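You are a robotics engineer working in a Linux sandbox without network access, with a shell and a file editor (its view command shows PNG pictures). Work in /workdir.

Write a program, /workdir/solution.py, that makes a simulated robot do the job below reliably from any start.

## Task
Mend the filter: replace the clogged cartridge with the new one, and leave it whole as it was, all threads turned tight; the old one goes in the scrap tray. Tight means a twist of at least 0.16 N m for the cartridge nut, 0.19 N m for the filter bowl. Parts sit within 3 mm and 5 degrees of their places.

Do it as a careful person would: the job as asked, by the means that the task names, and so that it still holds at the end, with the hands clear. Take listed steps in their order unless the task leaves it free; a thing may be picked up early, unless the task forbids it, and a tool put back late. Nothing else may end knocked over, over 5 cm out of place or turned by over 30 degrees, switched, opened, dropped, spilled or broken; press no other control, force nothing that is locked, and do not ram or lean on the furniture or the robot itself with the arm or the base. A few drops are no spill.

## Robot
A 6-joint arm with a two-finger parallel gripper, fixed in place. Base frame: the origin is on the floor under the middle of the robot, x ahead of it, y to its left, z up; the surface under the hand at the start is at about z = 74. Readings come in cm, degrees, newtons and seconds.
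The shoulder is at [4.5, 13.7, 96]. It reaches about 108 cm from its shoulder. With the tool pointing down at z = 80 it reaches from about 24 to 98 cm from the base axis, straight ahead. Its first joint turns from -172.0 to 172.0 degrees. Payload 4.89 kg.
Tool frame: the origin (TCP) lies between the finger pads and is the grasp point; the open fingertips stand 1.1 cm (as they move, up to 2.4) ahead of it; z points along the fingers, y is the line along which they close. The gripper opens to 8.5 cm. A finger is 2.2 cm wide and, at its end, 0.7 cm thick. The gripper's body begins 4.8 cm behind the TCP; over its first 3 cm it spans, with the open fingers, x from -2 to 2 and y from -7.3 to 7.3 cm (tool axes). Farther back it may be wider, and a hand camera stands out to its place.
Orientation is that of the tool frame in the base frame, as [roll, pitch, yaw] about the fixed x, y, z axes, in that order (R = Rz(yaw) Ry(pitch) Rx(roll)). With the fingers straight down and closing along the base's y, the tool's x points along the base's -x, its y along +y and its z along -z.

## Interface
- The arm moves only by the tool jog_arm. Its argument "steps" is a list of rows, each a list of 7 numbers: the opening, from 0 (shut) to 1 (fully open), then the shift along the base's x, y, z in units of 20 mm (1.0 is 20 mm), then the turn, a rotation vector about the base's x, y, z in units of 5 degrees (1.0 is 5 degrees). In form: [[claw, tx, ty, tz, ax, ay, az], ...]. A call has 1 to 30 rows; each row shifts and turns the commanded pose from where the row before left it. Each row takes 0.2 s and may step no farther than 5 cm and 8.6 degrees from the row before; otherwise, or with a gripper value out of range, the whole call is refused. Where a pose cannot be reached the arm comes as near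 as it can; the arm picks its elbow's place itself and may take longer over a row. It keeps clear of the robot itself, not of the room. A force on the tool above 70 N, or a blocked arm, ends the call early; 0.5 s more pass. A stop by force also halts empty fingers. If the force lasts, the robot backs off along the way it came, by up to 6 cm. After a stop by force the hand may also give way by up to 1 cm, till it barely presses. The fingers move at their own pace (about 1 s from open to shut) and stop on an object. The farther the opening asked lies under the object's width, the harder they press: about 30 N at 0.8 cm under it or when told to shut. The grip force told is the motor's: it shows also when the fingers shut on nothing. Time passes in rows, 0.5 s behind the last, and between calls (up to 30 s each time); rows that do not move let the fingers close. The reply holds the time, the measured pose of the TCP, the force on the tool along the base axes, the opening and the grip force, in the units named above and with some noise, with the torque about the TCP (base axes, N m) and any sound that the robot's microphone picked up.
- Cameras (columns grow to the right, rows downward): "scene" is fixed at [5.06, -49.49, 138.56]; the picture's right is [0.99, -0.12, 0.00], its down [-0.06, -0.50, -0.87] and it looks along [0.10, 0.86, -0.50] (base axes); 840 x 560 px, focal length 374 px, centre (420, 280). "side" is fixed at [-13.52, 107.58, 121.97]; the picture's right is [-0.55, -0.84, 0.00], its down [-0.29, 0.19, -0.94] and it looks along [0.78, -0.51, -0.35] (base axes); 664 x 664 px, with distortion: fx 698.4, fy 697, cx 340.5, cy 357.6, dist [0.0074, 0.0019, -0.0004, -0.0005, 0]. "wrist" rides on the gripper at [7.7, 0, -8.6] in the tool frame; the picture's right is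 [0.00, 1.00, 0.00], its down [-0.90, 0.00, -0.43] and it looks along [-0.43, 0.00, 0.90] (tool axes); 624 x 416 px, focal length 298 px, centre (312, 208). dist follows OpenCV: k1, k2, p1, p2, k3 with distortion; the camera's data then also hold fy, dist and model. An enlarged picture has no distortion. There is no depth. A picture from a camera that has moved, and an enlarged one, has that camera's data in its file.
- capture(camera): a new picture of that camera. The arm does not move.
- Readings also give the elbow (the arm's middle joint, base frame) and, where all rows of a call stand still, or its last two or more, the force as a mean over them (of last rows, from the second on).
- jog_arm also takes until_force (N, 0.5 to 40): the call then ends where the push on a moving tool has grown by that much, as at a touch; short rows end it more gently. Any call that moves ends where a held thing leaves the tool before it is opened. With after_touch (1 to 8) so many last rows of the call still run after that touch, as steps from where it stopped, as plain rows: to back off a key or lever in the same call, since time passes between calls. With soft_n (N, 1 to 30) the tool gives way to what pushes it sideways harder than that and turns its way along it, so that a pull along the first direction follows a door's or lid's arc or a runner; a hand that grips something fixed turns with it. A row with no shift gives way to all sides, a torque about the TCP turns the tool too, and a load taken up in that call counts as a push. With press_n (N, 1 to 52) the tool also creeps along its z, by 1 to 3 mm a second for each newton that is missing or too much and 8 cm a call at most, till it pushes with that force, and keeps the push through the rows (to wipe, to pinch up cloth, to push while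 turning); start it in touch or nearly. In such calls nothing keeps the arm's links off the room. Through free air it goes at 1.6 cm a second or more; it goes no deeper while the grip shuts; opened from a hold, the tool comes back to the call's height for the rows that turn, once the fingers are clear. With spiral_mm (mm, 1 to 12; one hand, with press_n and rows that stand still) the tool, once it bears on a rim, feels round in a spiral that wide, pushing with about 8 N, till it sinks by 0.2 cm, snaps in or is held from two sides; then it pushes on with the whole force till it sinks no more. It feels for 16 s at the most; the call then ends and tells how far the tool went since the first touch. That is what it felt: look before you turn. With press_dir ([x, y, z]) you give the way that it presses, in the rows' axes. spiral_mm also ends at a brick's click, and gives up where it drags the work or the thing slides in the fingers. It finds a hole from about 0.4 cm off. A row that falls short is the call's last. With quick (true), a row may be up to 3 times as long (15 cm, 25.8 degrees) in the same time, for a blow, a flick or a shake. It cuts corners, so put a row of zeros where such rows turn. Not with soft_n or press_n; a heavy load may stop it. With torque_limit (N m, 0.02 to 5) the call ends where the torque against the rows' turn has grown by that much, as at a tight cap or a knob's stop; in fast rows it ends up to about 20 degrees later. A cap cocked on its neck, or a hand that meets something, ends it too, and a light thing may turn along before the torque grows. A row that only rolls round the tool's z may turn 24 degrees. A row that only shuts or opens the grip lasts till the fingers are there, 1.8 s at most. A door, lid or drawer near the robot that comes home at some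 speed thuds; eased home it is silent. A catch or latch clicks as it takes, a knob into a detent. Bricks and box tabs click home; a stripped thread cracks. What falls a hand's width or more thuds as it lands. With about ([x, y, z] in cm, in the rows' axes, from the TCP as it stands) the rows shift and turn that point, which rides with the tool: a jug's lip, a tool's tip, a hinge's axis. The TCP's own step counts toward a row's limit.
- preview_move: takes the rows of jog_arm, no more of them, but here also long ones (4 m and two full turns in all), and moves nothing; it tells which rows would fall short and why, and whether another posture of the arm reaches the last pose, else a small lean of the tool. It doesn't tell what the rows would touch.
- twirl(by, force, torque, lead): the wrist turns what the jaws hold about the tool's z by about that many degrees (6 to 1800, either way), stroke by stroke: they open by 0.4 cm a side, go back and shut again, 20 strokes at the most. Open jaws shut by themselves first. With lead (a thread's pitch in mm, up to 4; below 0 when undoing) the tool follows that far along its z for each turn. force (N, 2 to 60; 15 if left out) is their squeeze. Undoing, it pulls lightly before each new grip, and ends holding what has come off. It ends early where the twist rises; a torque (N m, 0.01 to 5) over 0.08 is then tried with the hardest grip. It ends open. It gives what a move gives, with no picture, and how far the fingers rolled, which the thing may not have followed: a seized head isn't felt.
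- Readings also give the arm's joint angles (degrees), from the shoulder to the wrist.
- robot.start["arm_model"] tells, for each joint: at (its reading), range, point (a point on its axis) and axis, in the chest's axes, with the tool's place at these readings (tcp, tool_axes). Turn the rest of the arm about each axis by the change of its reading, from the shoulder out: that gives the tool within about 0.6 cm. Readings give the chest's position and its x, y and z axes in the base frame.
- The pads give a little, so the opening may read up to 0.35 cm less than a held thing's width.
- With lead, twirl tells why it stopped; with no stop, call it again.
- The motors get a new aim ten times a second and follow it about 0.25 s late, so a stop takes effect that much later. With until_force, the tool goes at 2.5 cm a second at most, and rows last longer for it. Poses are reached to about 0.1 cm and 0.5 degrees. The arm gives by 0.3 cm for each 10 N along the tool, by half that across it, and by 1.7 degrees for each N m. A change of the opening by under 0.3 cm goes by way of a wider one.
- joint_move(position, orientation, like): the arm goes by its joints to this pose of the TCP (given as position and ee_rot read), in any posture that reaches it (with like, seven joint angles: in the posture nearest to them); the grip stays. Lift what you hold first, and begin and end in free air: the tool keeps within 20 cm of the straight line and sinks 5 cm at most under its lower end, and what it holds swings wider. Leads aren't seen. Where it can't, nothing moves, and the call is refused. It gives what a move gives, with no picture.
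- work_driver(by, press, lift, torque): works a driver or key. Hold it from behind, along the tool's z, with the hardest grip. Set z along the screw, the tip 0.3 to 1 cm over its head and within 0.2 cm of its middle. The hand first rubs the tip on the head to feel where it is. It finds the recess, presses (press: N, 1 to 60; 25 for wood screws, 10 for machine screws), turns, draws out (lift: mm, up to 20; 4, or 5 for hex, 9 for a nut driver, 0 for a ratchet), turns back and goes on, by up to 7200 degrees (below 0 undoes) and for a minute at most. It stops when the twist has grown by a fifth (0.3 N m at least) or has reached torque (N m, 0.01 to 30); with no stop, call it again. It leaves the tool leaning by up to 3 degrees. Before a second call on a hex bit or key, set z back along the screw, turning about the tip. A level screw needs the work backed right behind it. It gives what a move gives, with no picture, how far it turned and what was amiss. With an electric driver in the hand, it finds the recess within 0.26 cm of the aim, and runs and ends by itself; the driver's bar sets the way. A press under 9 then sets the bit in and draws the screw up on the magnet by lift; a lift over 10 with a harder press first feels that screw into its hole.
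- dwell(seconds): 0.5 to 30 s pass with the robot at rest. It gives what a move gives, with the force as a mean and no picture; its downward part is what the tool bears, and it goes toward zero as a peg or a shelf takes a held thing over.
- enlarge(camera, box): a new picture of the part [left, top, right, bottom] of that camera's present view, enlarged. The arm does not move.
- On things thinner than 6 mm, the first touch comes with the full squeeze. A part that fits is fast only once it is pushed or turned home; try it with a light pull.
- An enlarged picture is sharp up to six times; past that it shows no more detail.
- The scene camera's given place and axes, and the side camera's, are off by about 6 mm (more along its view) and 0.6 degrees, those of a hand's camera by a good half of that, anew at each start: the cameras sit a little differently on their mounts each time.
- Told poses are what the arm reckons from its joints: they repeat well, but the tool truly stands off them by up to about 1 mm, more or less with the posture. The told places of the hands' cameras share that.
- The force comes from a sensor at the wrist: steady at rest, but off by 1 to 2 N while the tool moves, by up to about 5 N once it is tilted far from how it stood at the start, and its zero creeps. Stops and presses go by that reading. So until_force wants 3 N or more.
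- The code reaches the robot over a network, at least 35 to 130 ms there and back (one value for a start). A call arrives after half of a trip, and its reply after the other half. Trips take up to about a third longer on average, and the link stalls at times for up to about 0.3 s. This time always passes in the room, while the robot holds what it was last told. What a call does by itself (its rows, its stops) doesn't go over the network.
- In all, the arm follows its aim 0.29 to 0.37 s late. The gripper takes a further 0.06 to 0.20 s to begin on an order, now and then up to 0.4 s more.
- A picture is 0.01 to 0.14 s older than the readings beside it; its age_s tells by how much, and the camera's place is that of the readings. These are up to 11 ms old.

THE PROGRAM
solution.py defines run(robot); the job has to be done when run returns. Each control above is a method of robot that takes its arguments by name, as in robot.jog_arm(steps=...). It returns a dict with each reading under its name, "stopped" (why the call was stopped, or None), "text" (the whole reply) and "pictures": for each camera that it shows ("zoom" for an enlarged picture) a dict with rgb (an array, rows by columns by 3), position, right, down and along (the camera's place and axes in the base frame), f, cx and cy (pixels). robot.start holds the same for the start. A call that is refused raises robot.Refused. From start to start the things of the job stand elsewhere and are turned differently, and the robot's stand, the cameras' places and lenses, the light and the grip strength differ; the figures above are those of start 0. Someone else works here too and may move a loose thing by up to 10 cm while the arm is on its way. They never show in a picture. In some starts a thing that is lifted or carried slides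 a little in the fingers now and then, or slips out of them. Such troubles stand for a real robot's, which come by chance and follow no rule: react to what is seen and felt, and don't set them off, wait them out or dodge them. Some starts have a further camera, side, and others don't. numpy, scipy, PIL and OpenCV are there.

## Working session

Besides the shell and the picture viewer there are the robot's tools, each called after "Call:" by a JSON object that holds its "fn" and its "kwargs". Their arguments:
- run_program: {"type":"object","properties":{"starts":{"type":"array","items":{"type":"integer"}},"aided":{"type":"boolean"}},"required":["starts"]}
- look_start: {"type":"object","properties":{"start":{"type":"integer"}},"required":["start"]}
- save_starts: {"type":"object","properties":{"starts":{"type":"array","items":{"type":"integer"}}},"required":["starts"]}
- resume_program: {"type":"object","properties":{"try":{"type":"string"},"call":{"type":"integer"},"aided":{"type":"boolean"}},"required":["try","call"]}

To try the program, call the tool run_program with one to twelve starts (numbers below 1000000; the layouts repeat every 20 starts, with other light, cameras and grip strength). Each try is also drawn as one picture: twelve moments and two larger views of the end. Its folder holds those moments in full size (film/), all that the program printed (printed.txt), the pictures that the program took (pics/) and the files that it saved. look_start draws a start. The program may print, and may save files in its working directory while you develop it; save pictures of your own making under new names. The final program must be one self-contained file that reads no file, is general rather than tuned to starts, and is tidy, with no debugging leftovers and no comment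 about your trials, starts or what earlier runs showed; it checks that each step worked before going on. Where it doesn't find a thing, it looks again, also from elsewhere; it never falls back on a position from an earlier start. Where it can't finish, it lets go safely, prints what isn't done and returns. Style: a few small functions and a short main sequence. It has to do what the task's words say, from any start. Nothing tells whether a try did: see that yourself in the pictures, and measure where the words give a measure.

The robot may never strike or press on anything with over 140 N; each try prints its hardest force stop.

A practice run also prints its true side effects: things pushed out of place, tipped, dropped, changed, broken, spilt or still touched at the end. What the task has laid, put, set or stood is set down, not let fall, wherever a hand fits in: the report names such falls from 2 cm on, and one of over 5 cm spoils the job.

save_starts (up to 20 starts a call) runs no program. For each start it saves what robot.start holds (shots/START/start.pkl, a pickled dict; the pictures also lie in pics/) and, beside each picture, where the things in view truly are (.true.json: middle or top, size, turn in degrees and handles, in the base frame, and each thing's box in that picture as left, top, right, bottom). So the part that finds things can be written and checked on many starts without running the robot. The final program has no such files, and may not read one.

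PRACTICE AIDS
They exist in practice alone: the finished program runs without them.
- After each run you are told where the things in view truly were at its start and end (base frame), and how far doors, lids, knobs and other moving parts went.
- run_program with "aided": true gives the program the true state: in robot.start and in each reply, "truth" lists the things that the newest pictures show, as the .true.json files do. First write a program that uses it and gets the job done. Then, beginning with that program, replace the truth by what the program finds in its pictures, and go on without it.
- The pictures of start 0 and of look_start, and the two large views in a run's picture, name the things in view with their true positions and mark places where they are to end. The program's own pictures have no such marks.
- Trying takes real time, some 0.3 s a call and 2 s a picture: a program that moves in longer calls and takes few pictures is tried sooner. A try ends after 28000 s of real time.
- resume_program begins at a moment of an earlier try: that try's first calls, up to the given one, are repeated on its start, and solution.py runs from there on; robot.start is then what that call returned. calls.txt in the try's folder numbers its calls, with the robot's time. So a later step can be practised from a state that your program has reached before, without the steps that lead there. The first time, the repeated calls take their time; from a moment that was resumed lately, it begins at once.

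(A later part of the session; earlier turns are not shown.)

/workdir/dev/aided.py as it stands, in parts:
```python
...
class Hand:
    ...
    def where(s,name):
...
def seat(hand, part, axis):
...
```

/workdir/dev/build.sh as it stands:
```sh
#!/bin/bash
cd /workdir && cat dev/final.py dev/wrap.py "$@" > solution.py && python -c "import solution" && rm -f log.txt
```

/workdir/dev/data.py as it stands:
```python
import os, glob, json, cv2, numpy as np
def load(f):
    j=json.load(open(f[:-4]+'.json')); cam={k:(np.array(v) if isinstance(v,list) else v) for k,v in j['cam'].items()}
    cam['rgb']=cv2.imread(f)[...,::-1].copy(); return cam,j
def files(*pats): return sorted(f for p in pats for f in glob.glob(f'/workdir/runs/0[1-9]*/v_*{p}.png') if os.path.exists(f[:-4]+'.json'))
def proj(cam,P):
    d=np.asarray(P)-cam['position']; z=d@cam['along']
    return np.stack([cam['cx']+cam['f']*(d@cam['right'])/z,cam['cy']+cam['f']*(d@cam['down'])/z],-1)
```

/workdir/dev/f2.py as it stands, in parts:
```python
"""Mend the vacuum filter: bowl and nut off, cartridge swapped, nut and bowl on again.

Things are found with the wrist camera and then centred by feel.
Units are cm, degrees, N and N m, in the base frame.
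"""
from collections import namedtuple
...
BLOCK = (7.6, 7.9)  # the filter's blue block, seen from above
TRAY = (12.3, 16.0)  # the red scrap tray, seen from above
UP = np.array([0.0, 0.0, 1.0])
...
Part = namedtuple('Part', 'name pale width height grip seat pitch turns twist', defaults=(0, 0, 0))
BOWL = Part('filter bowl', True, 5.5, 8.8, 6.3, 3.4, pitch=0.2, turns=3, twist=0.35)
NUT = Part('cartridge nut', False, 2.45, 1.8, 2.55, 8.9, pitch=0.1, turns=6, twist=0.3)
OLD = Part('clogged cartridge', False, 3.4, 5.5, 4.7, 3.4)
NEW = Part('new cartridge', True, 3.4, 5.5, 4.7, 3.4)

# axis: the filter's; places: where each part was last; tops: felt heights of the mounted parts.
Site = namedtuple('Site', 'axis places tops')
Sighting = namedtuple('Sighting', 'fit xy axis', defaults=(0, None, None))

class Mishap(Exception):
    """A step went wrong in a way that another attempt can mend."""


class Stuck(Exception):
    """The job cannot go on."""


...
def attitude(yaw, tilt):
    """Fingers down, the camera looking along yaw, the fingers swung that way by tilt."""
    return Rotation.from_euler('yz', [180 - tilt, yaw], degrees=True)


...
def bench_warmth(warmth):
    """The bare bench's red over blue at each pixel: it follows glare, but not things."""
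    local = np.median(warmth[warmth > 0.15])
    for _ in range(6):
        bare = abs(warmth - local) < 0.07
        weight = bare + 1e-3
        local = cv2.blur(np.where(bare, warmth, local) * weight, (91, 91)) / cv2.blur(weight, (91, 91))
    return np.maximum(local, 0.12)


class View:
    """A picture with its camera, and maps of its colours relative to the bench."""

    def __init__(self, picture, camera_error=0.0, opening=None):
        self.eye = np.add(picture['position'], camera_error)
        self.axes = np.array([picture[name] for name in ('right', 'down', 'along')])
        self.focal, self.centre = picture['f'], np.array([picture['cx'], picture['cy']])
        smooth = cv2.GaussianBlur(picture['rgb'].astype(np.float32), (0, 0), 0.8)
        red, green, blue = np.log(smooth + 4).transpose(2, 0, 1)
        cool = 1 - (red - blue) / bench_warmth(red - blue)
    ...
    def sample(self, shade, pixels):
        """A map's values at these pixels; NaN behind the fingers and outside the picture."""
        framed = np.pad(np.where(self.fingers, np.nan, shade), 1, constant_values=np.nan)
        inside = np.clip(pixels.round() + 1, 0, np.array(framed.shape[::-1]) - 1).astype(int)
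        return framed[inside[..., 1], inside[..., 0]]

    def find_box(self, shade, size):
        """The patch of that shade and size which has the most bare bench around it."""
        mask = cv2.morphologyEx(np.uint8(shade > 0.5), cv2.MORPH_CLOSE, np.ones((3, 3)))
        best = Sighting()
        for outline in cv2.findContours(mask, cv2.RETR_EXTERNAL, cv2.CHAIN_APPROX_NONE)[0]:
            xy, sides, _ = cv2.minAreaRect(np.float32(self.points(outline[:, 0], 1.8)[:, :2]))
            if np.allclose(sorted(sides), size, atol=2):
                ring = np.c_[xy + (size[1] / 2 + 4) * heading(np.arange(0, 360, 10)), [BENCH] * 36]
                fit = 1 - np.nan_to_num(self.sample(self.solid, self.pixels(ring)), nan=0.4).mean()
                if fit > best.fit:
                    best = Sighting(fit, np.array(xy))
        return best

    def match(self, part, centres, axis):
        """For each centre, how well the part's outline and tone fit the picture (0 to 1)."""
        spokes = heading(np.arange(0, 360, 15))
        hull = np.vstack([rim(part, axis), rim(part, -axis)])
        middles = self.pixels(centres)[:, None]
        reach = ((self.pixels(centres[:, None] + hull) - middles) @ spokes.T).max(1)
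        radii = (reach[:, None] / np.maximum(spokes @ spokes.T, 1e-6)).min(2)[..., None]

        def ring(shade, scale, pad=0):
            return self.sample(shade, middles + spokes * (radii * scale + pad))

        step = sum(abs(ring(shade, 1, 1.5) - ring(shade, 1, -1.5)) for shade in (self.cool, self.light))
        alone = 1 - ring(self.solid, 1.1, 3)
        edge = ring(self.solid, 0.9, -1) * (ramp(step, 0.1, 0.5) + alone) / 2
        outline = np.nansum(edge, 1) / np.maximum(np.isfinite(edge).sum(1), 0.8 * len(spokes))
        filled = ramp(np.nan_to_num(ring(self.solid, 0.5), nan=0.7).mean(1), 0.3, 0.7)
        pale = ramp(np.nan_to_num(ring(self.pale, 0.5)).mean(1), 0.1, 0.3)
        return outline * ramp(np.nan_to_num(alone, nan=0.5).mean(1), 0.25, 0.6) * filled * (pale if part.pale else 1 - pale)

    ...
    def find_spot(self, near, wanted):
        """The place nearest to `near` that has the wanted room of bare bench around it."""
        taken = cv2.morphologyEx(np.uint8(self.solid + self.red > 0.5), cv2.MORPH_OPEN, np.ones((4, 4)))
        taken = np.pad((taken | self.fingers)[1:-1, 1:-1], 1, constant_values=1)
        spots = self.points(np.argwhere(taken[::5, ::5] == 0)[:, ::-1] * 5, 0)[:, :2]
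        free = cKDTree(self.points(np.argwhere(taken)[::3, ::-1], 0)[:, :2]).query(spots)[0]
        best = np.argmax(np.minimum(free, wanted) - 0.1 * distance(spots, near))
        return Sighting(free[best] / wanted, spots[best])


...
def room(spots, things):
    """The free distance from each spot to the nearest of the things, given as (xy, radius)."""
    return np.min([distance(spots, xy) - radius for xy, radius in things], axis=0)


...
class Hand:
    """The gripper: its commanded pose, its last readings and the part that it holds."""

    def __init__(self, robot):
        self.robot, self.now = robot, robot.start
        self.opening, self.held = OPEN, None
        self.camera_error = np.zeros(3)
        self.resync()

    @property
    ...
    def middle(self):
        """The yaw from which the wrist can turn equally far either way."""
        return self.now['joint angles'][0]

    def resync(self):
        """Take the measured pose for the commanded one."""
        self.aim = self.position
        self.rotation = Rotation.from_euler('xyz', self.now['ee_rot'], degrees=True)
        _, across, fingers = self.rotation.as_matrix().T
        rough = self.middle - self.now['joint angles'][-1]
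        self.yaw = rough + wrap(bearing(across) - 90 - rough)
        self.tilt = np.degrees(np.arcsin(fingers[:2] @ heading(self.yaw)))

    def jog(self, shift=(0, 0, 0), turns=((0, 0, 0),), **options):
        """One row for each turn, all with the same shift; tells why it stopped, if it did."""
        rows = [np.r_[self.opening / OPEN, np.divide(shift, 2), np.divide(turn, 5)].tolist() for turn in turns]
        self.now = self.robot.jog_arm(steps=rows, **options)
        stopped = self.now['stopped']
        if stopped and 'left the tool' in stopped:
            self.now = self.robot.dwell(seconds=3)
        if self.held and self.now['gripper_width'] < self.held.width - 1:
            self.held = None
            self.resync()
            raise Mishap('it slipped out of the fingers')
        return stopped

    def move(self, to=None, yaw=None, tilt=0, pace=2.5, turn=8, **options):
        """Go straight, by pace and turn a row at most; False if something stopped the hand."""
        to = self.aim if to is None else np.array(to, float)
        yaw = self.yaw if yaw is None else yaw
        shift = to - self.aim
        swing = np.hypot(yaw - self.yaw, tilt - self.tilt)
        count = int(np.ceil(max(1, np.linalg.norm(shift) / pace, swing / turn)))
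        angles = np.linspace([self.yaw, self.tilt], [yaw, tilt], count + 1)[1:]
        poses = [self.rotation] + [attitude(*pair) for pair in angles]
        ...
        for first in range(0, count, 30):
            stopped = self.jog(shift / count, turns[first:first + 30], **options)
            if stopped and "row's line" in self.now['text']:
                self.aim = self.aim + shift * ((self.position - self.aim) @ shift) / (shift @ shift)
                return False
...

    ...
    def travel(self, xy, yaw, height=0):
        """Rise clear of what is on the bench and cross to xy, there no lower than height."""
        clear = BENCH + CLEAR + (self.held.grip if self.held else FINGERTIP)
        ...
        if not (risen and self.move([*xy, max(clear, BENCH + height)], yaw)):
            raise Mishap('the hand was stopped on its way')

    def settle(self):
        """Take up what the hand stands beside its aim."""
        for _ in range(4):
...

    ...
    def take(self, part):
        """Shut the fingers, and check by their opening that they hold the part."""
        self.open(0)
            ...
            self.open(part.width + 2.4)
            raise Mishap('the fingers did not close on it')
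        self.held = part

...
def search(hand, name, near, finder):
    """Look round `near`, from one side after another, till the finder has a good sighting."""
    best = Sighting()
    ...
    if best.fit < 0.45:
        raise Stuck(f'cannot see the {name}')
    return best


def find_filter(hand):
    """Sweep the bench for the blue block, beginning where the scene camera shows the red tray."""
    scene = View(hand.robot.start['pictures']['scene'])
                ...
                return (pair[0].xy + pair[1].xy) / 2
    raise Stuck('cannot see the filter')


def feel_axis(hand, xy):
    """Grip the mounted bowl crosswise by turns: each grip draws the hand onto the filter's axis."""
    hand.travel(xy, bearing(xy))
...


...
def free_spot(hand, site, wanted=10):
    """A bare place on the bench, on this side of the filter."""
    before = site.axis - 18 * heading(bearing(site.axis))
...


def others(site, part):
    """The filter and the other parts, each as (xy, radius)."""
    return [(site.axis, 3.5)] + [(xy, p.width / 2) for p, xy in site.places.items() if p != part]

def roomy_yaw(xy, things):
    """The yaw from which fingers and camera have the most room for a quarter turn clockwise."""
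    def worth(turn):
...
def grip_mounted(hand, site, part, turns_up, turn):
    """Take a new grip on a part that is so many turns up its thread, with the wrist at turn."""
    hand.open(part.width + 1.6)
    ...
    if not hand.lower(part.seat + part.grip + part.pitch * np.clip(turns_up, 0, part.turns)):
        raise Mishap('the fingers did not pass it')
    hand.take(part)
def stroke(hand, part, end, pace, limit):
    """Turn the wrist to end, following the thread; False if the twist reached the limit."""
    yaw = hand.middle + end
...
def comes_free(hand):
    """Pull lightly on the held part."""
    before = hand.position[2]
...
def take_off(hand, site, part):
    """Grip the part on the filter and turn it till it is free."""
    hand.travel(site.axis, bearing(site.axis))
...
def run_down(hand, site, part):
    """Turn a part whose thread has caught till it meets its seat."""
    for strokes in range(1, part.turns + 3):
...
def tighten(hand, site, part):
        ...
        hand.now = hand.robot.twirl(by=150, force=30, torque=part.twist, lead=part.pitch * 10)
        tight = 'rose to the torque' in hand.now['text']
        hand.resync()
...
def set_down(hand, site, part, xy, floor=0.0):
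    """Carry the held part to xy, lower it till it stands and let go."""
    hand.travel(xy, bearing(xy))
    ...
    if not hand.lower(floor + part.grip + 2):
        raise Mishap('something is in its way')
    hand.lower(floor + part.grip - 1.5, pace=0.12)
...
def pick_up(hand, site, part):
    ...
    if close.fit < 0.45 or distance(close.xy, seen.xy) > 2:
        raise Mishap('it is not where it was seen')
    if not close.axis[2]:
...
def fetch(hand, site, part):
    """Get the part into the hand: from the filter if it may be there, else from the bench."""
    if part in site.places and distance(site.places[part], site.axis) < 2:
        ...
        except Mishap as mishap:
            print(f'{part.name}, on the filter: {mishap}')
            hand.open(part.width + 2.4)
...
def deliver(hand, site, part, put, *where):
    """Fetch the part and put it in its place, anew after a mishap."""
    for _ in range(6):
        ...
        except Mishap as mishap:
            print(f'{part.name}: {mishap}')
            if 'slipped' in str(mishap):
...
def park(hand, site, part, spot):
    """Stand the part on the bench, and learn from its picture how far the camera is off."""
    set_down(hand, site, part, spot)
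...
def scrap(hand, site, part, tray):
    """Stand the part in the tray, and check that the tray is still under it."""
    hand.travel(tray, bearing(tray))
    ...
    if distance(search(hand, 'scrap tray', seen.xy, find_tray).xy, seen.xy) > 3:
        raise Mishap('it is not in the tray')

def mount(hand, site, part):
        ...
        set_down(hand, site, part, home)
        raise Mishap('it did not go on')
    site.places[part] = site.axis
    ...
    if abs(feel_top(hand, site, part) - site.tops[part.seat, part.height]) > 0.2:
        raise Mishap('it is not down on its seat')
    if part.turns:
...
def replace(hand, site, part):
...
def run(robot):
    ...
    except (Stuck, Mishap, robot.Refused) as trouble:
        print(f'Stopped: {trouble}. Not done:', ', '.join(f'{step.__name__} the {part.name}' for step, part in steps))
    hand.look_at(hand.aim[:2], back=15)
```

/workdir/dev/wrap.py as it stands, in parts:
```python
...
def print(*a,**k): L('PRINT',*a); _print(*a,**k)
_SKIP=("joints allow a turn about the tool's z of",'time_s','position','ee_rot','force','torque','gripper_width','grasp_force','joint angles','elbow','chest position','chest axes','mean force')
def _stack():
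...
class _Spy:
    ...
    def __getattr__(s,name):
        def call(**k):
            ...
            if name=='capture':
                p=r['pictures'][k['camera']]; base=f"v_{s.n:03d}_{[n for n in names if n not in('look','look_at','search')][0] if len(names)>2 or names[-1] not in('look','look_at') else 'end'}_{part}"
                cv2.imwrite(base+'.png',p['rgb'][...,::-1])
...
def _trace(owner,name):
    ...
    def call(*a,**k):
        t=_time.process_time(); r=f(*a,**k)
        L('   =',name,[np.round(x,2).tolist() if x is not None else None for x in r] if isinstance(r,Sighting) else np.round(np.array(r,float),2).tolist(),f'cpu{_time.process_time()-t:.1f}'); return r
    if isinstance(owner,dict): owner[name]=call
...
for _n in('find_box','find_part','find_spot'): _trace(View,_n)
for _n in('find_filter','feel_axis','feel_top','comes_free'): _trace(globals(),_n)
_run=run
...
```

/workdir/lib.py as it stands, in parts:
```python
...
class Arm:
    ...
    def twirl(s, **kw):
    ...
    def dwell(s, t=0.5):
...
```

View /workdir/m.png

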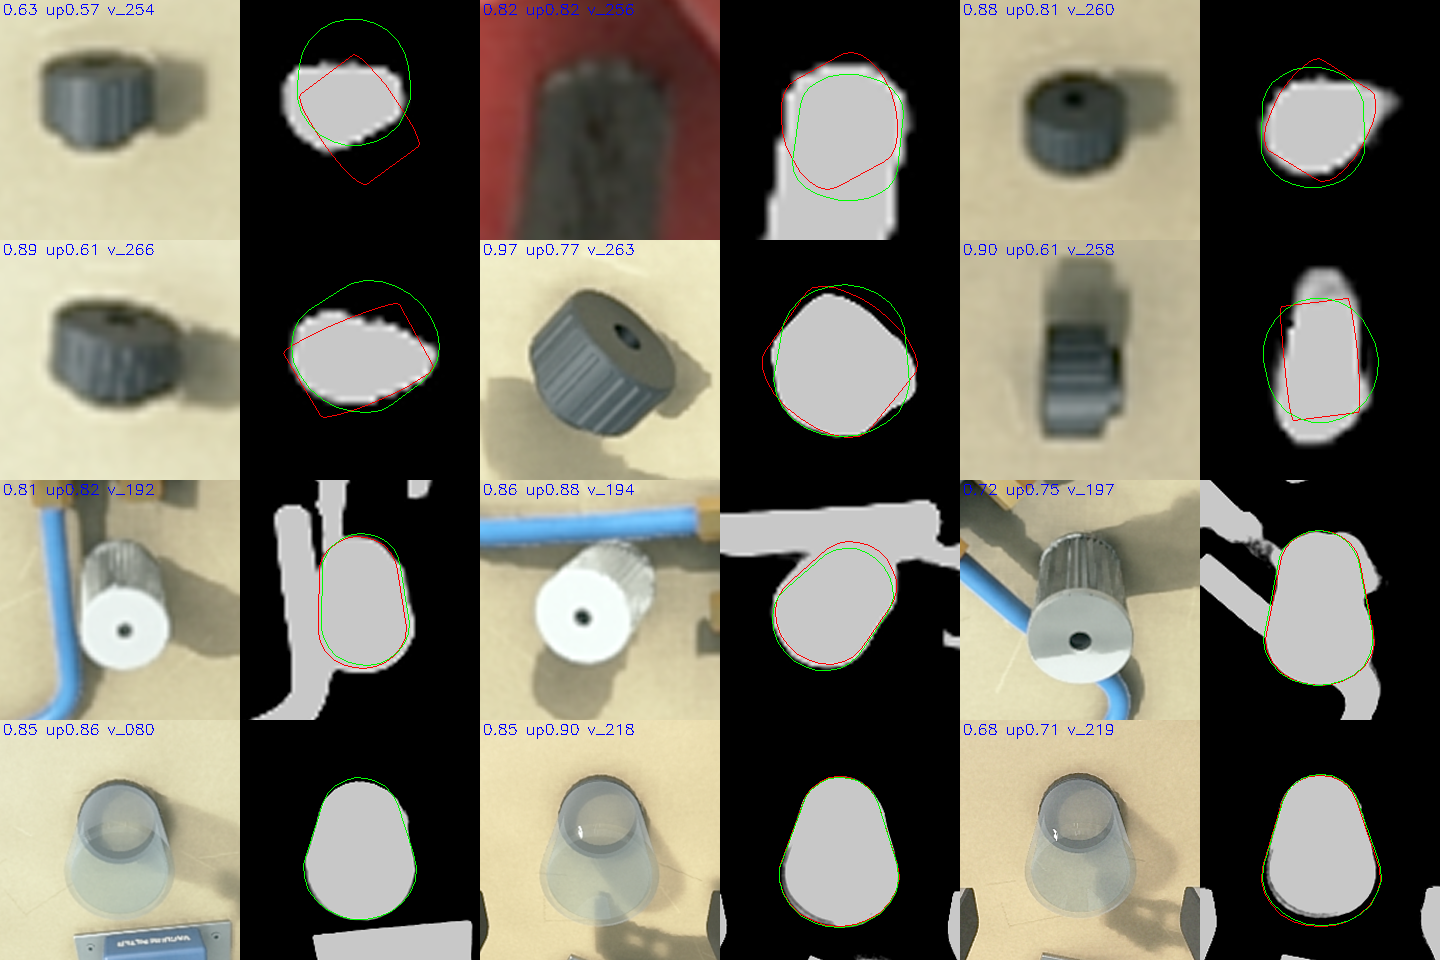

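```bash
cd /workdir && cat > dev/final.py <<'E'
"""Mend the vacuum filter: bowl and nut off, cartridge swapped, nut and bowl on again.

Things are found with the wrist camera and then centred by feel.
Units are cm, degrees, N and N m, in the base frame; heights count from the bench.
"""
from collections import namedtuple

import cv2
import numpy as np
from scipy.spatial import cKDTree
from scipy.spatial.transform import Rotation

BENCH = 74.0         # z of the work surface
CLEAR = 13.5         # higher than the filter and its parts
OVERVIEW = 32.0      # higher than the instruction board
OPEN = 8.5           # widest opening of the gripper
FINGERTIP = 2.38     # how far the nearly shut fingers reach beyond the TCP
WRIST = 160          # how far the wrist is turned either way from its middle
BLOCK = (7.6, 7.9)   # outline of the filter's blue block
TRAY = (12.3, 16.0)  # outline of the red scrap tray
UP = np.array([0.0, 0.0, 1.0])

# body: the length that has the full width; grip: the TCP above the foot; seat: the mounted foot.
Part = namedtuple('Part', 'name pale width height body grip seat pitch turns twist', defaults=(0, 0, 0))
BOWL = Part('filter bowl', True, 5.45, 8.8, 8.4, 6.3, 3.4, pitch=0.2, turns=3, twist=0.35)
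NUT = Part('cartridge nut', False, 2.45, 1.8, 1.4, 2.55, 8.9, pitch=0.1, turns=6, twist=0.3)
OLD = Part('clogged cartridge', False, 3.4, 5.5, 5.5, 4.7, 3.4)
NEW = Part('new cartridge', True, 3.4, 5.5, 5.5, 4.7, 3.4)

Site = namedtuple('Site', 'axis places')  # the filter's axis, and where each part was last
Sighting = namedtuple('Sighting', 'fit xy axis', defaults=(0, None, None))


class Mishap(Exception):
    """A step went wrong in a way that another attempt can mend."""


class Slip(Mishap):
    """The held part left the fingers."""


class Stuck(Exception):
    """The job cannot go on."""


def heading(degrees):
    return np.stack([np.cos(np.radians(degrees)), np.sin(np.radians(degrees))], -1)


def bearing(vector):
    return np.degrees(np.arctan2(vector[1], vector[0]))


def wrap(degrees):
    return (degrees + 180) % 360 - 180


def distance(a, b):
    return np.linalg.norm(np.subtract(a, b), axis=-1)


def ramp(values, none, full):
    return np.clip((values - none) / (full - none), 0, 1)


def attitude(yaw, tilt):
    """Fingers down, the camera looking along yaw, the fingers swung that way by tilt."""
    return Rotation.from_euler('yz', [180 - tilt, yaw], degrees=True)


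def rim(part, axis):
    """Points round the end of the part that the axis points to, from its centre."""
    across = np.linalg.svd([axis])[2][1:]
    return heading(np.arange(0, 360, 15)) @ across * part.width / 2 + axis * part.body / 2


def room(spots, things):
    """The free distance from each spot to the nearest of the things, given as (xy, radius)."""
    return np.min([distance(spots, xy) - radius for xy, radius in things], axis=0)


# ---------------------------------------------------------------- seeing

def bench_warmth(warmth):
    """The bare bench's red over blue at each pixel: it follows glare, but not things."""
    local = np.median(warmth[warmth > 0.15])
    for _ in range(6):
        bare = abs(warmth - local) < 0.07
        weight = bare + 1e-3
        local = cv2.blur(np.where(bare, warmth, local) * weight, (91, 91)) / cv2.blur(weight, (91, 91))
    return np.maximum(local, 0.12)


class View:
    """A picture with its camera, and maps of its colours relative to the bench."""

    def __init__(self, picture, camera_error=0.0, opening=OPEN):
        self.eye = np.add(picture['position'], camera_error)
        self.axes = np.array([picture[name] for name in ('right', 'down', 'along')])
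        self.focal, self.centre = picture['f'], np.array([picture['cx'], picture['cy']])
        smooth = cv2.GaussianBlur(picture['rgb'].astype(np.float32), (0, 0), 0.8)
        red, green, blue = np.log(smooth + 4).transpose(2, 0, 1)
        self.cool = 1 - (red - blue) / bench_warmth(red - blue)  # bench and shadows 0, grey 1
        self.light = green - np.median(green[abs(self.cool) < 0.2])
        self.red = ramp(red - green, 0.5, 0.9)
        self.blue = ramp(blue - red, 0.3, 0.6) * ramp(self.light, -2.2, -1.8)
        self.pale = ramp(self.cool, 0.3, 0.5) * ramp(self.light, -0.95, -0.7) * (1 - self.blue)
        self.solid = ramp(self.cool + ramp(self.light, -1.05, -1.45) / 2, 0.17, 0.37) * (1 - self.red)
        right, down = (np.indices(red.shape)[::-1] - self.centre[:, None, None]) / self.focal
        self.fingers = (down > 0.09) & (abs(right) > opening / 26) | (down > 0.64)

    def pixels(self, points):
        local = (points - self.eye) @ self.axes.T
        return self.centre + self.focal * local[..., :2] / local[..., 2:]

    def points(self, pixels, height):
        """Where the rays through these pixels are at that height."""
        rays = np.c_[(pixels - self.centre) / self.focal, np.ones(len(pixels))] @ self.axes
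        return self.eye + rays * (BENCH + height - self.eye[2]) / rays[:, 2:]

    def sample(self, shade, pixels):
        """A map's values at these pixels; NaN behind the fingers and outside the picture."""
        framed = np.pad(np.where(self.fingers, np.nan, shade), 1, constant_values=np.nan)
        inside = np.clip(pixels.round() + 1, 0, np.array(framed.shape[::-1]) - 1).astype(int)
        return framed[inside[..., 1], inside[..., 0]]

    def find_box(self, shade, size):
        """The patch of that shade and size which has the most bare bench around it."""
        mask = cv2.morphologyEx(np.uint8(shade > 0.5), cv2.MORPH_CLOSE, np.ones((3, 3)))
        best = Sighting()
        for outline in cv2.findContours(mask, cv2.RETR_EXTERNAL, cv2.CHAIN_APPROX_NONE)[0]:
            xy, sides, _ = cv2.minAreaRect(np.float32(self.points(outline[:, 0], 1.8)[:, :2]))
            if np.allclose(sorted(sides), size, atol=2):
                ring = np.c_[xy + (size[1] / 2 + 4) * heading(np.arange(0, 360, 10)), [BENCH] * 36]
                fit = 1 - np.nan_to_num(self.sample(self.solid, self.pixels(ring)), nan=0.4).mean()
                if fit > best.fit:
                    best = Sighting(fit, np.array(xy))
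        return best

    def match(self, part, centres, axis):
        """For each centre, how well the part's outline and tone fit the picture (0 to 1)."""
        spokes = heading(np.arange(0, 360, 15))
        middles = self.pixels(centres)[:, None]
        rims = self.pixels(centres[:, None] + np.vstack([rim(part, axis), rim(part, -axis)]))
        reach = ((rims - middles) @ spokes.T).max(1)
        radii = (reach[:, None] / np.maximum(spokes @ spokes.T, 1e-6)).min(2)[..., None]

        def ring(shade, scale, pad=0):
            return self.sample(shade, middles + spokes * (radii * scale + pad))

        def share(values, least, enough):
            return ramp(np.nan_to_num(values, nan=least).mean(1), least, enough)

        step = sum(abs(ring(shade, 1, 1.5) - ring(shade, 1, -1.5)) for shade in (self.cool, self.light))
        alone = 1 - ring(self.solid + self.red * (part is not OLD), 1.1, 3)
        edge = ring(self.solid, 0.9, -1) * (ramp(step, 0.1, 0.5) + alone) / 2
        outline = np.nansum(edge, 1) / np.maximum(np.isfinite(edge).sum(1), 0.8 * len(spokes))
        pale = share(ring(self.pale, 0.5), 0.1, 0.3)
        tone = share(ring(self.solid, 0.5), 0.3, 0.7) * (pale if part.pale else 1 - pale)
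        return outline * share(alone, 0.25, 0.6) * tone

    def find_part(self, part, others):
        """The part, where none of the others is: standing, unless lying fits clearly better."""
        pixels = np.argwhere(cv2.blur(self.solid, (9, 9))[::2, ::2] > 0.5)[:, ::-1] * 2
        best = Sighting()
        for axis in [UP, *np.c_[heading(np.arange(0, 180, 15)), np.zeros(12)]]:
            centres = self.points(pixels, (part.height if axis[2] else part.width) / 2)
            fits = self.match(part, centres, axis) * (room(centres[:, :2], others) > part.width / 2)
            if axis[2]:
                pixels = pixels[fits > 0.1]
            else:
                fits *= 0.9
            if fits.max(initial=0) > best.fit:
                near = (fits > fits.max() - 0.02) & (distance(centres, centres[fits.argmax()]) < 1)
                centre = centres[near].mean(0)
                best = Sighting(fits.max(), centre[:2], self.foot_to_top(part, centre, axis))
        return best

    def foot_to_top(self, part, centre, axis):
        """Point the axis of a lying part: the bowl's away from its black ring, others outward."""
        ends = [self.sample(self.light, self.pixels(centre + 0.9 * rim(part, way))) for way in (axis, -axis)]
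        sign = np.nansum(ends[0] - ends[1]) if part is BOWL else axis @ centre
        return axis if axis[2] or sign > 0 else -axis

    def find_spot(self, near, wanted):
        """The place nearest to `near` that has the wanted room of bare bench around it."""
        taken = cv2.morphologyEx(np.uint8(self.solid + self.red > 0.5), cv2.MORPH_OPEN, np.ones((4, 4)))
        taken = np.pad((taken | self.fingers)[1:-1, 1:-1], 1, constant_values=1)
        spots = self.points(np.argwhere(taken[::5, ::5] == 0)[:, ::-1] * 5, 0)[:, :2]
        free = cKDTree(self.points(np.argwhere(taken)[::3, ::-1], 0)[:, :2]).query(spots)[0]
        best = np.argmax(np.minimum(free, wanted) - 0.1 * distance(spots, near))
        return Sighting(free[best] / wanted, spots[best])


# ---------------------------------------------------------------- moving

class Hand:
    """The gripper: its commanded pose, its last readings and the part that it holds."""

    def __init__(self, robot):
        self.robot, self.now = robot, robot.start
        self.opening, self.held, self.dropped = OPEN, None, set()
        self.camera_error = np.zeros(3)
        self.resync()

    @property
    def position(self):
        return np.array(self.now['position'], float)

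    @property
    def height(self):
        return self.position[2] - BENCH

    @property
    def middle(self):
        """The yaw from which the wrist can turn equally far either way."""
        return self.now['joint angles'][0]

    def resync(self):
        """Take the measured pose for the commanded one."""
        self.aim = self.position
        self.rotation = Rotation.from_euler('xyz', self.now['ee_rot'], degrees=True)
        _, across, fingers = self.rotation.as_matrix().T
        rough = self.middle - self.now['joint angles'][-1]
        self.yaw = rough + wrap(bearing(across) - 90 - rough)
        self.tilt = np.degrees(np.arcsin(fingers[:2] @ heading(self.yaw)))

    def jog(self, shift=(0, 0, 0), turns=((0, 0, 0),), **options):
        """One row for each turn, all with the same shift; tells why it stopped, if it did."""
        rows = [np.r_[self.opening / OPEN, np.divide(shift, 2), np.divide(turn, 5)].tolist() for turn in turns]
        self.now = self.robot.jog_arm(steps=rows, **options)
        stopped = self.now['stopped']
        if stopped and 'left the tool' in stopped:
            self.now = self.robot.dwell(seconds=3)
        if self.held and self.now['gripper_width'] < self.held.width - 1:
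            self.dropped.add(self.held)
            self.held = None
            self.resync()
            raise Slip('it slipped out of the fingers')
        return stopped

    def move(self, to=None, yaw=None, tilt=0, pace=2.5, turn=8, **options):
        """Go straight, by pace and turn a row at most; False if something stopped the hand."""
        to = self.aim if to is None else np.array(to, float)
        yaw = self.yaw if yaw is None else yaw
        shift = to - self.aim
        swing = np.hypot(yaw - self.yaw, tilt - self.tilt)
        count = int(np.ceil(max(1, np.linalg.norm(shift) / pace, swing / turn)))
        angles = np.linspace([self.yaw, self.tilt], [yaw, tilt], count + 1)[1:]
        poses = [self.rotation] + [attitude(*pair) for pair in angles]
        turns = [(b * a.inv()).as_rotvec(degrees=True) for a, b in zip(poses, poses[1:])]
        for first in range(0, count, 30):
            stopped = self.jog(shift / count, turns[first:first + 30], **options)
            if stopped and "row's line" in self.now['text']:
                self.aim = self.aim + shift * ((self.position - self.aim) @ shift) / (shift @ shift)
                self.rotation = poses[-1]
                return False
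            if stopped:
                self.resync()
                return False
        self.aim, self.yaw, self.tilt, self.rotation = to, yaw, tilt, poses[-1]
        return True

    def rise(self, by, **options):
        return self.move(self.aim + by * UP, **options)

    def lower(self, height, pace=0.5, **options):
        """Sink to that height; False if the hand touched something first."""
        return self.rise(BENCH + height - self.aim[2], pace=pace, until_force=5, **options)

    def travel(self, xy, yaw, height=0):
        """Rise clear of what is on the bench and cross to xy, there no lower than height."""
        clear = BENCH + CLEAR + (self.held.grip if self.held else FINGERTIP)
        risen = self.aim[2] > clear - 0.1 or self.rise(clear - self.aim[2], pace=1.5)
        if not (risen and self.move([*xy, max(clear, BENCH + height)], yaw)):
            raise Mishap('the hand was stopped on its way')

    def overlook(self, xy, back=0, turn=0, height=OVERVIEW):
        """Go high above xy, or so far back from it, as near as the arm reaches."""
        radius = np.clip(np.linalg.norm(xy) - back, 40, 118 - height)
        self.travel(radius * heading(bearing(xy)), bearing(xy) + turn, height)

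    def settle(self):
        """Take up what the hand stands beside its aim."""
        for _ in range(4):
            miss = self.aim - self.position
            if 0.06 < np.linalg.norm(miss[:2]) < 1:
                self.jog(miss * 0.8)

    def open(self, width=OPEN):
        self.opening, self.held = min(width, OPEN), None
        self.jog()

    def take(self, part):
        """Shut the fingers, and check by their opening that they hold the part."""
        self.open(0)
        if abs(self.now['gripper_width'] - part.width) > 0.3:
            self.open(part.width + 2.4)
            raise Mishap('the fingers did not close on it')
        self.held = part

    def look(self):
        if not self.held and self.opening < OPEN:
            self.open()
        picture = self.robot.capture(camera='wrist')['pictures']['wrist']
        return View(picture, self.rotation.apply(self.camera_error), self.now['gripper_width'])


# ---------------------------------------------------------------- finding

def search(hand, name, near, finder):
    """Look round `near`, from one side after another, till the finder has a good sighting."""
    best = Sighting()
    for back, turn in ((0, 0), (0, 90), (0, -90), (22, 0), (-14, 0), (22, 90), (-14, -90)):
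        hand.overlook(near, back, turn)
        best = max(best, finder(hand.look()), key=lambda seen: seen.fit)
        if best.fit > 0.72:
            break
    if best.fit < 0.45:
        raise Stuck(f'cannot see the {name}')
    return best.xy


def find_block(hand, xy, turn, height):
    hand.overlook(xy, turn=turn, height=height)
    view = hand.look()
    return view.find_box(view.blue, BLOCK)


def find_filter(hand):
    """Sweep the bench for the blue block, beginning where the scene camera shows the red tray."""
    scene = View(hand.robot.start['pictures']['scene'])
    red = np.argwhere(scene.red > 0.9)[:, ::-1]
    first = bearing(np.median(scene.points(red, 2), axis=0) if len(red) > 50 else hand.aim)
    hand.rise(max(0, OVERVIEW - hand.height))
    for swing in (-10, -40, 20, -70, 50):
        for radius in (80, 62):
            block = find_block(hand, radius * heading(first + swing), 0, OVERVIEW + 5)
            if block.fit < 0.65:
                continue
            sides = [find_block(hand, block.xy, turn, OVERVIEW - 3) for turn in (90, -90)]
            if all(seen.fit > 0.5 and distance(seen.xy, block.xy) < 3 for seen in sides):
                return (sides[0].xy + sides[1].xy) / 2
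    raise Stuck('cannot see the filter')


def feel_axis(hand, xy):
    """Grip the mounted bowl crosswise by turns: each grip draws the hand onto the filter's axis."""
    hand.travel(xy, bearing(xy))
    if not hand.lower(BOWL.seat + BOWL.grip):
        raise Stuck('the fingers do not pass the bowl')
    for turn in (0, -90, 0, -90):
        hand.move(yaw=bearing(xy) + turn, turn=23)
        hand.move([*xy, hand.aim[2]])
        hand.take(BOWL)
        across = heading(hand.yaw + 90)
        xy = xy + across * ((hand.position[:2] - xy) @ across)
        hand.open(BOWL.width + 1.6)
    return xy


def top_is_at(hand, top):
    """Touch the part under the hand, either side of its middle: is its top at that height?"""
    hand.rise(top + FINGERTIP + 2.5 - hand.height)
    hand.open(1.9)
    hand.lower(top + FINGERTIP - 0.5, pace=0.15)
    felt = hand.height - FINGERTIP
    hand.rise(1.5)
    return abs(felt - top) < 0.2


def find_tray(view):
    return view.find_box(view.red, TRAY)


def free_spot(hand, site, wanted):
    """A bare place on the bench, on this side of the filter."""
    before = site.axis - 18 * heading(bearing(site.axis))
    return search(hand, 'bare bench', before, lambda view: view.find_spot(site.axis, wanted))


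def others(site, part):
    """The filter and the other parts, each as (xy, radius)."""
    return [(site.axis, 3.5)] + [(xy, p.width / 2) for p, xy in site.places.items() if p != part]


def see_below(hand, site, part):
    """Look at the part, which should be under the hand."""
    seen = hand.look().find_part(part, others(site, part))
    if seen.fit < 0.45 or distance(seen.xy, hand.aim[:2]) > 2.5:
        raise Mishap('it is not where it was')
    return seen


def roomy_yaw(xy, things):
    """The yaw from which fingers and camera have the most room for a quarter turn clockwise."""
    def worth(turn):
        yaws = bearing(xy) + turn - np.array([0, 45, 90])
        outline = np.vstack([5 * heading(yaws + 90), 5 * heading(yaws - 90), -9 * heading(yaws)])
        return np.minimum(room(xy + outline, things), 4).mean() - abs(turn - 45) / 2000
    return bearing(xy) + max(range(90 - WRIST, WRIST, 10), key=worth)


# ---------------------------------------------------------------- threads

def grip_mounted(hand, site, part, turns_up, turn):
    """Take a new grip on a part that is so many turns up its thread, with the wrist at turn."""
    hand.open(part.width + 1.6)
    hand.move([*site.axis, hand.aim[2]])
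    hand.move(yaw=hand.middle + turn, turn=23)
    if not hand.lower(part.seat + part.grip + part.pitch * np.clip(turns_up, 0, part.turns)):
        raise Mishap('the fingers did not pass it')
    hand.take(part)


def stroke(hand, part, end, pace, limit):
    """Turn the wrist to end, following the thread; False if the twist reached the limit."""
    yaw = hand.middle + end
    hand.rise(part.pitch * (yaw - hand.yaw) / 720)
    return hand.move(yaw=yaw, turn=pace, torque_limit=limit)


def comes_free(hand):
    """Pull lightly on the held part."""
    before = hand.height
    hand.rise(0.5)
    if hand.height > before + 0.25 and abs(hand.now['force'][2]) < 6:
        return True
    hand.rise(-0.5)
    return False


def take_off(hand, site, part):
    """Grip the part on the filter and turn it till it is free."""
    hand.travel(site.axis, bearing(site.axis))
    hand.settle()
    if not part.turns:
        return grip_mounted(hand, site, part, 0, 0)
    for strokes in range(part.turns + 3):
        grip_mounted(hand, site, part, strokes * WRIST / 180, -WRIST)
        stroke(hand, part, WRIST, 20, limit=1.0)
        if comes_free(hand):
            return
    raise Stuck(f'the thread of the {part.name} does not let go')


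def run_down(hand, site, part):
    """Turn a part whose thread has caught till it meets its seat."""
    for strokes in range(1, part.turns + 3):
        grip_mounted(hand, site, part, part.turns - strokes * WRIST / 180, WRIST)
        if not stroke(hand, part, -WRIST, 12, limit=0.1):
            return


def tighten(hand, site, part):
    for _ in range(3):
        grip_mounted(hand, site, part, 0, 100)
        hand.now = hand.robot.twirl(by=150, force=30, torque=part.twist, lead=part.pitch * 10)
        tight = 'rose to the torque' in hand.now['text']
        hand.resync()
        hand.open(part.width + 1.6)
        if tight:
            return
    raise Stuck(f'the {part.name} does not come tight')


# ---------------------------------------------------------------- fetching

def tip(hand, site, part, seen):
    """Take a fallen part to a free spot and swing it a quarter turn, its far end upward."""
    spot = free_spot(hand, site, wanted=14)
    middle = (part.height if seen.axis[2] else part.width) / 2
    height = max(FINGERTIP + 0.17, middle + 0.6)
    turn = 0 if seen.axis[2] else np.clip(wrap(bearing(seen.axis) - bearing(seen.xy)), -172, 172)
    hand.travel(seen.xy, bearing(seen.xy) + turn)
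    hand.open(part.width + 2)
    hand.lower(height)
    hand.take(part)
    hand.travel(spot, bearing(spot))
    site.places[part] = spot
    hand.lower(height)
    hand.open(part.width + 0.5)
    aslant = spot + heading(hand.yaw) * (height - middle) * np.tan(np.radians(50))
    hand.move([*aslant, BENCH + height + 0.5], tilt=-50, turn=5)
    hand.lower(height, tilt=-50)
    hand.take(part)
    hand.rise(part.height / 2 + 2, tilt=-50)
    hand.move(tilt=40, turn=5)
    hand.lower(FINGERTIP, pace=0.12, tilt=40)
    hand.open()
    hand.rise(10, tilt=40)


def grip_crosswise(hand, part):
    """Grip the standing part, then again a quarter turn on, so that it is in the hand's middle."""
    hand.open(part.width + 2.4)
    if not hand.lower(part.grip):
        raise Mishap('the fingers did not pass it')
    hand.take(part)
    hand.open(part.width + 2)
    hand.move(yaw=hand.yaw - 90, turn=23)
    hand.take(part)


def pick_up(hand, site, part):
    """Find the part on the bench, see it again on the way down, and grip it upright."""
    things = others(site, part)
    xy = search(hand, part.name, site.places.get(part, site.axis), lambda view: view.find_part(part, things))
    site.places[part] = xy
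    hand.travel(xy, roomy_yaw(xy, things))
    seen = see_below(hand, site, part)
    if not seen.axis[2]:
        hand.dropped.add(part)
        tip(hand, site, part, seen)
        raise Mishap('it lay on its side')
    hand.lower(part.height + 3)
    hand.move([*see_below(hand, site, part).xy, hand.aim[2]])
    grip_crosswise(hand, part)
    if part in hand.dropped:
        hand.open(part.width + 2)
        if not top_is_at(hand, part.height):
            tip(hand, site, part, Sighting(1, hand.aim[:2], UP))
            raise Mishap('it stood on its head')
        hand.dropped.remove(part)
        hand.move(yaw=hand.yaw + 90, turn=23)
        grip_crosswise(hand, part)


def fetch(hand, site, part):
    """Get the part into the hand: from the filter if it may be there, else from the bench."""
    if part in site.places and distance(site.places[part], site.axis) < 2:
        try:
            return take_off(hand, site, part)
        except Mishap as mishap:
            print(f'{part.name}, on the filter: {mishap}')
    pick_up(hand, site, part)


# ---------------------------------------------------------------- placing

def set_down(hand, site, part, xy, floor=0.0):
    """Carry the held part to xy, lower it till it stands and let go."""
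    hand.travel(xy, bearing(xy))
    if not hand.lower(floor + part.grip + 2):
        raise Mishap('something is in its way')
    hand.lower(floor + part.grip - 1.5, pace=0.12)
    site.places[part] = xy
    hand.open(part.width + 2.4)
    hand.travel(xy, hand.yaw)


def park(hand, site, part, spot):
    """Stand the part on the bench, and learn from its picture how far the camera is off."""
    set_down(hand, site, part, spot)
    miss = spot - see_below(hand, site, part).xy
    if np.linalg.norm(miss) < 1.5:
        hand.camera_error += hand.rotation.inv().apply([*miss, 0])


def scrap(hand, site, part, tray):
    """Stand the part in the tray, and check that the tray is still under it."""
    hand.travel(tray, bearing(tray))
    seen = find_tray(hand.look())
    tray = seen.xy if seen.fit > 0.3 else search(hand, 'scrap tray', tray, find_tray)
    set_down(hand, site, part, tray, floor=0.4)
    if distance(search(hand, 'scrap tray', tray, find_tray), tray) > 3:
        raise Mishap('it is not in the tray')


def put_on(hand, site, part):
    """Lower the held part onto the filter and start its thread; False if it does not go on."""
    height = part.seat + part.grip + part.pitch * part.turns
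    hand.travel(site.axis, bearing(site.axis) + WRIST - 20)
    hand.settle()
    hand.lower(height - 1.5, pace=0.25)
    if hand.height > height + 0.15:
        hand.jog(turns=np.zeros((3, 3)), press_n=6, spiral_mm=5)
        hand.resync()
    if hand.height > height + 2:
        return False
    if part.turns:
        stroke(hand, part, -WRIST, 12, limit=0.1)
    return not (part.turns and comes_free(hand))


def mount(hand, site, part):
    """Put the held part on the filter, check that it is down on its seat, and tighten it."""
    if not put_on(hand, site, part):
        set_down(hand, site, part, site.places[part])
        raise Mishap('it did not go on')
    site.places[part] = site.axis
    if part.turns:
        run_down(hand, site, part)
    hand.open(part.width + 1.6)
    if not top_is_at(hand, part.seat + part.height):
        raise Mishap('it is not down on its seat')
    if part.turns:
        tighten(hand, site, part)


# ---------------------------------------------------------------- the job

def deliver(hand, site, part, put, *where):
    """Fetch the part and put it in its place, anew after a mishap."""
    for _ in range(10):
        try:
            if not hand.held:
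                fetch(hand, site, part)
            return put(hand, site, part, *where)
        except Mishap as mishap:
            print(f'{part.name}: {mishap}')
            if isinstance(mishap, Slip):
                site.places[part] = hand.aim[:2]
    raise Stuck(f'the {part.name} does not go to its place')


def remove(hand, site, part):
    site.places[part] = site.axis
    if part is OLD:
        deliver(hand, site, part, scrap, search(hand, 'scrap tray', site.axis, find_tray))
    else:
        deliver(hand, site, part, park, free_spot(hand, site, wanted=10))


def install(hand, site, part):
    deliver(hand, site, part, mount)


def withdraw(hand):
    """Put down what the hand may still hold, and take the hand away."""
    try:
        if hand.held:
            hand.lower(0, pace=0.25)
            hand.open(hand.held.width + 2.4)
        hand.overlook(hand.aim[:2], back=15)
    except (Mishap, hand.robot.Refused) as trouble:
        print(f'Withdrawing: {trouble}')


def run(robot):
    hand = Hand(robot)
    steps = [(remove, BOWL), (remove, NUT), (remove, OLD), (install, NEW), (install, NUT), (install, BOWL)]
    try:
        site = Site(feel_axis(hand, find_filter(hand)), {})
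        while steps:
            step, part = steps[0]
            step(hand, site, part)
            steps.pop(0)
    except (Stuck, Mishap, robot.Refused) as trouble:
        print(f'Stopped: {trouble}. Not done:', ', '.join(f'{s.__name__} the {p.name}' for s, p in steps))
    withdraw(hand)
E
sed -i "s/'feel_top','comes_free'/'top_is_at','comes_free'/" dev/wrap.py
python - <<'E'
s=open('/workdir/dev/wrap.py').read()
s=s.replace("""{[n for n in names if n not in('look','look_at','search')][0] if len(names)>2 or names[-1] not in('look','look_at') else 'end'}""","""{names[1]}""")
open('/workdir/dev/wrap.py','w').write(s)
E
dev/build.sh && cd dev && python evalp.py final
```

```text
== new cartridge over 31 up[0.82, 0.9, 0.97, 1.0, 1.0] margin[0.04, 0.24, 0.35, 0.39, 0.41] false[0.27, 0.3, 0.41, 0.48, 0.57]
== new cartridge hover 13 up[0.74, 0.82, 0.93, 0.98, 0.99] margin[0.16, 0.23, 0.31, 0.39, 0.5] false[0.0, 0.0, 0.16, 0.4, 0.42]
   016_start2/v_158_over_nut.png up0.93 ly1.00 false0.27 [390. 404.]
   017_start11/v_157_over_nut.png up0.88 ly0.91 false0.60 [339. 363.]
   017_start12/v_156_over_nut.png up0.96 ly0.96 false0.60 [387. 359.]
   017_start15/v_154_over_nut.png up0.98 ly0.95 false0.65 [334. 399.]
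== cartridge nut over 24 up[0.88, 0.92, 0.98, 1.0, 1.0] margin[-0.06, -0.03, 0.0, 0.03, 0.05] false[0.09, 0.17, 0.34, 0.59, 0.65]
== cartridge nut hover 10 up[0.97, 0.98, 0.99, 1.0, 1.0] margin[-0.0, 0.01, 0.04, 0.06, 0.07] false[0.0, 0.0, 0.02, 0.12, 0.25]
== filter bowl over 24 up[0.81, 0.84, 0.91, 0.95, 0.96] margin[0.23, 0.26, 0.31, 0.37, 0.42] false[0.11, 0.14, 0.22, 0.35, 0.39]
   017_start12/v_219_hover_bowl.png up0.68 ly0.49 false0.31 [310. 332.]
== filter bowl hover 10 up[0.68, 0.76, 0.83, 0.87, 0.91] margin[0.18, 0.19, 0.27, 0.35, 0.37] false[0.03, 0.03, 0.08, 0.33, 0.34]
```

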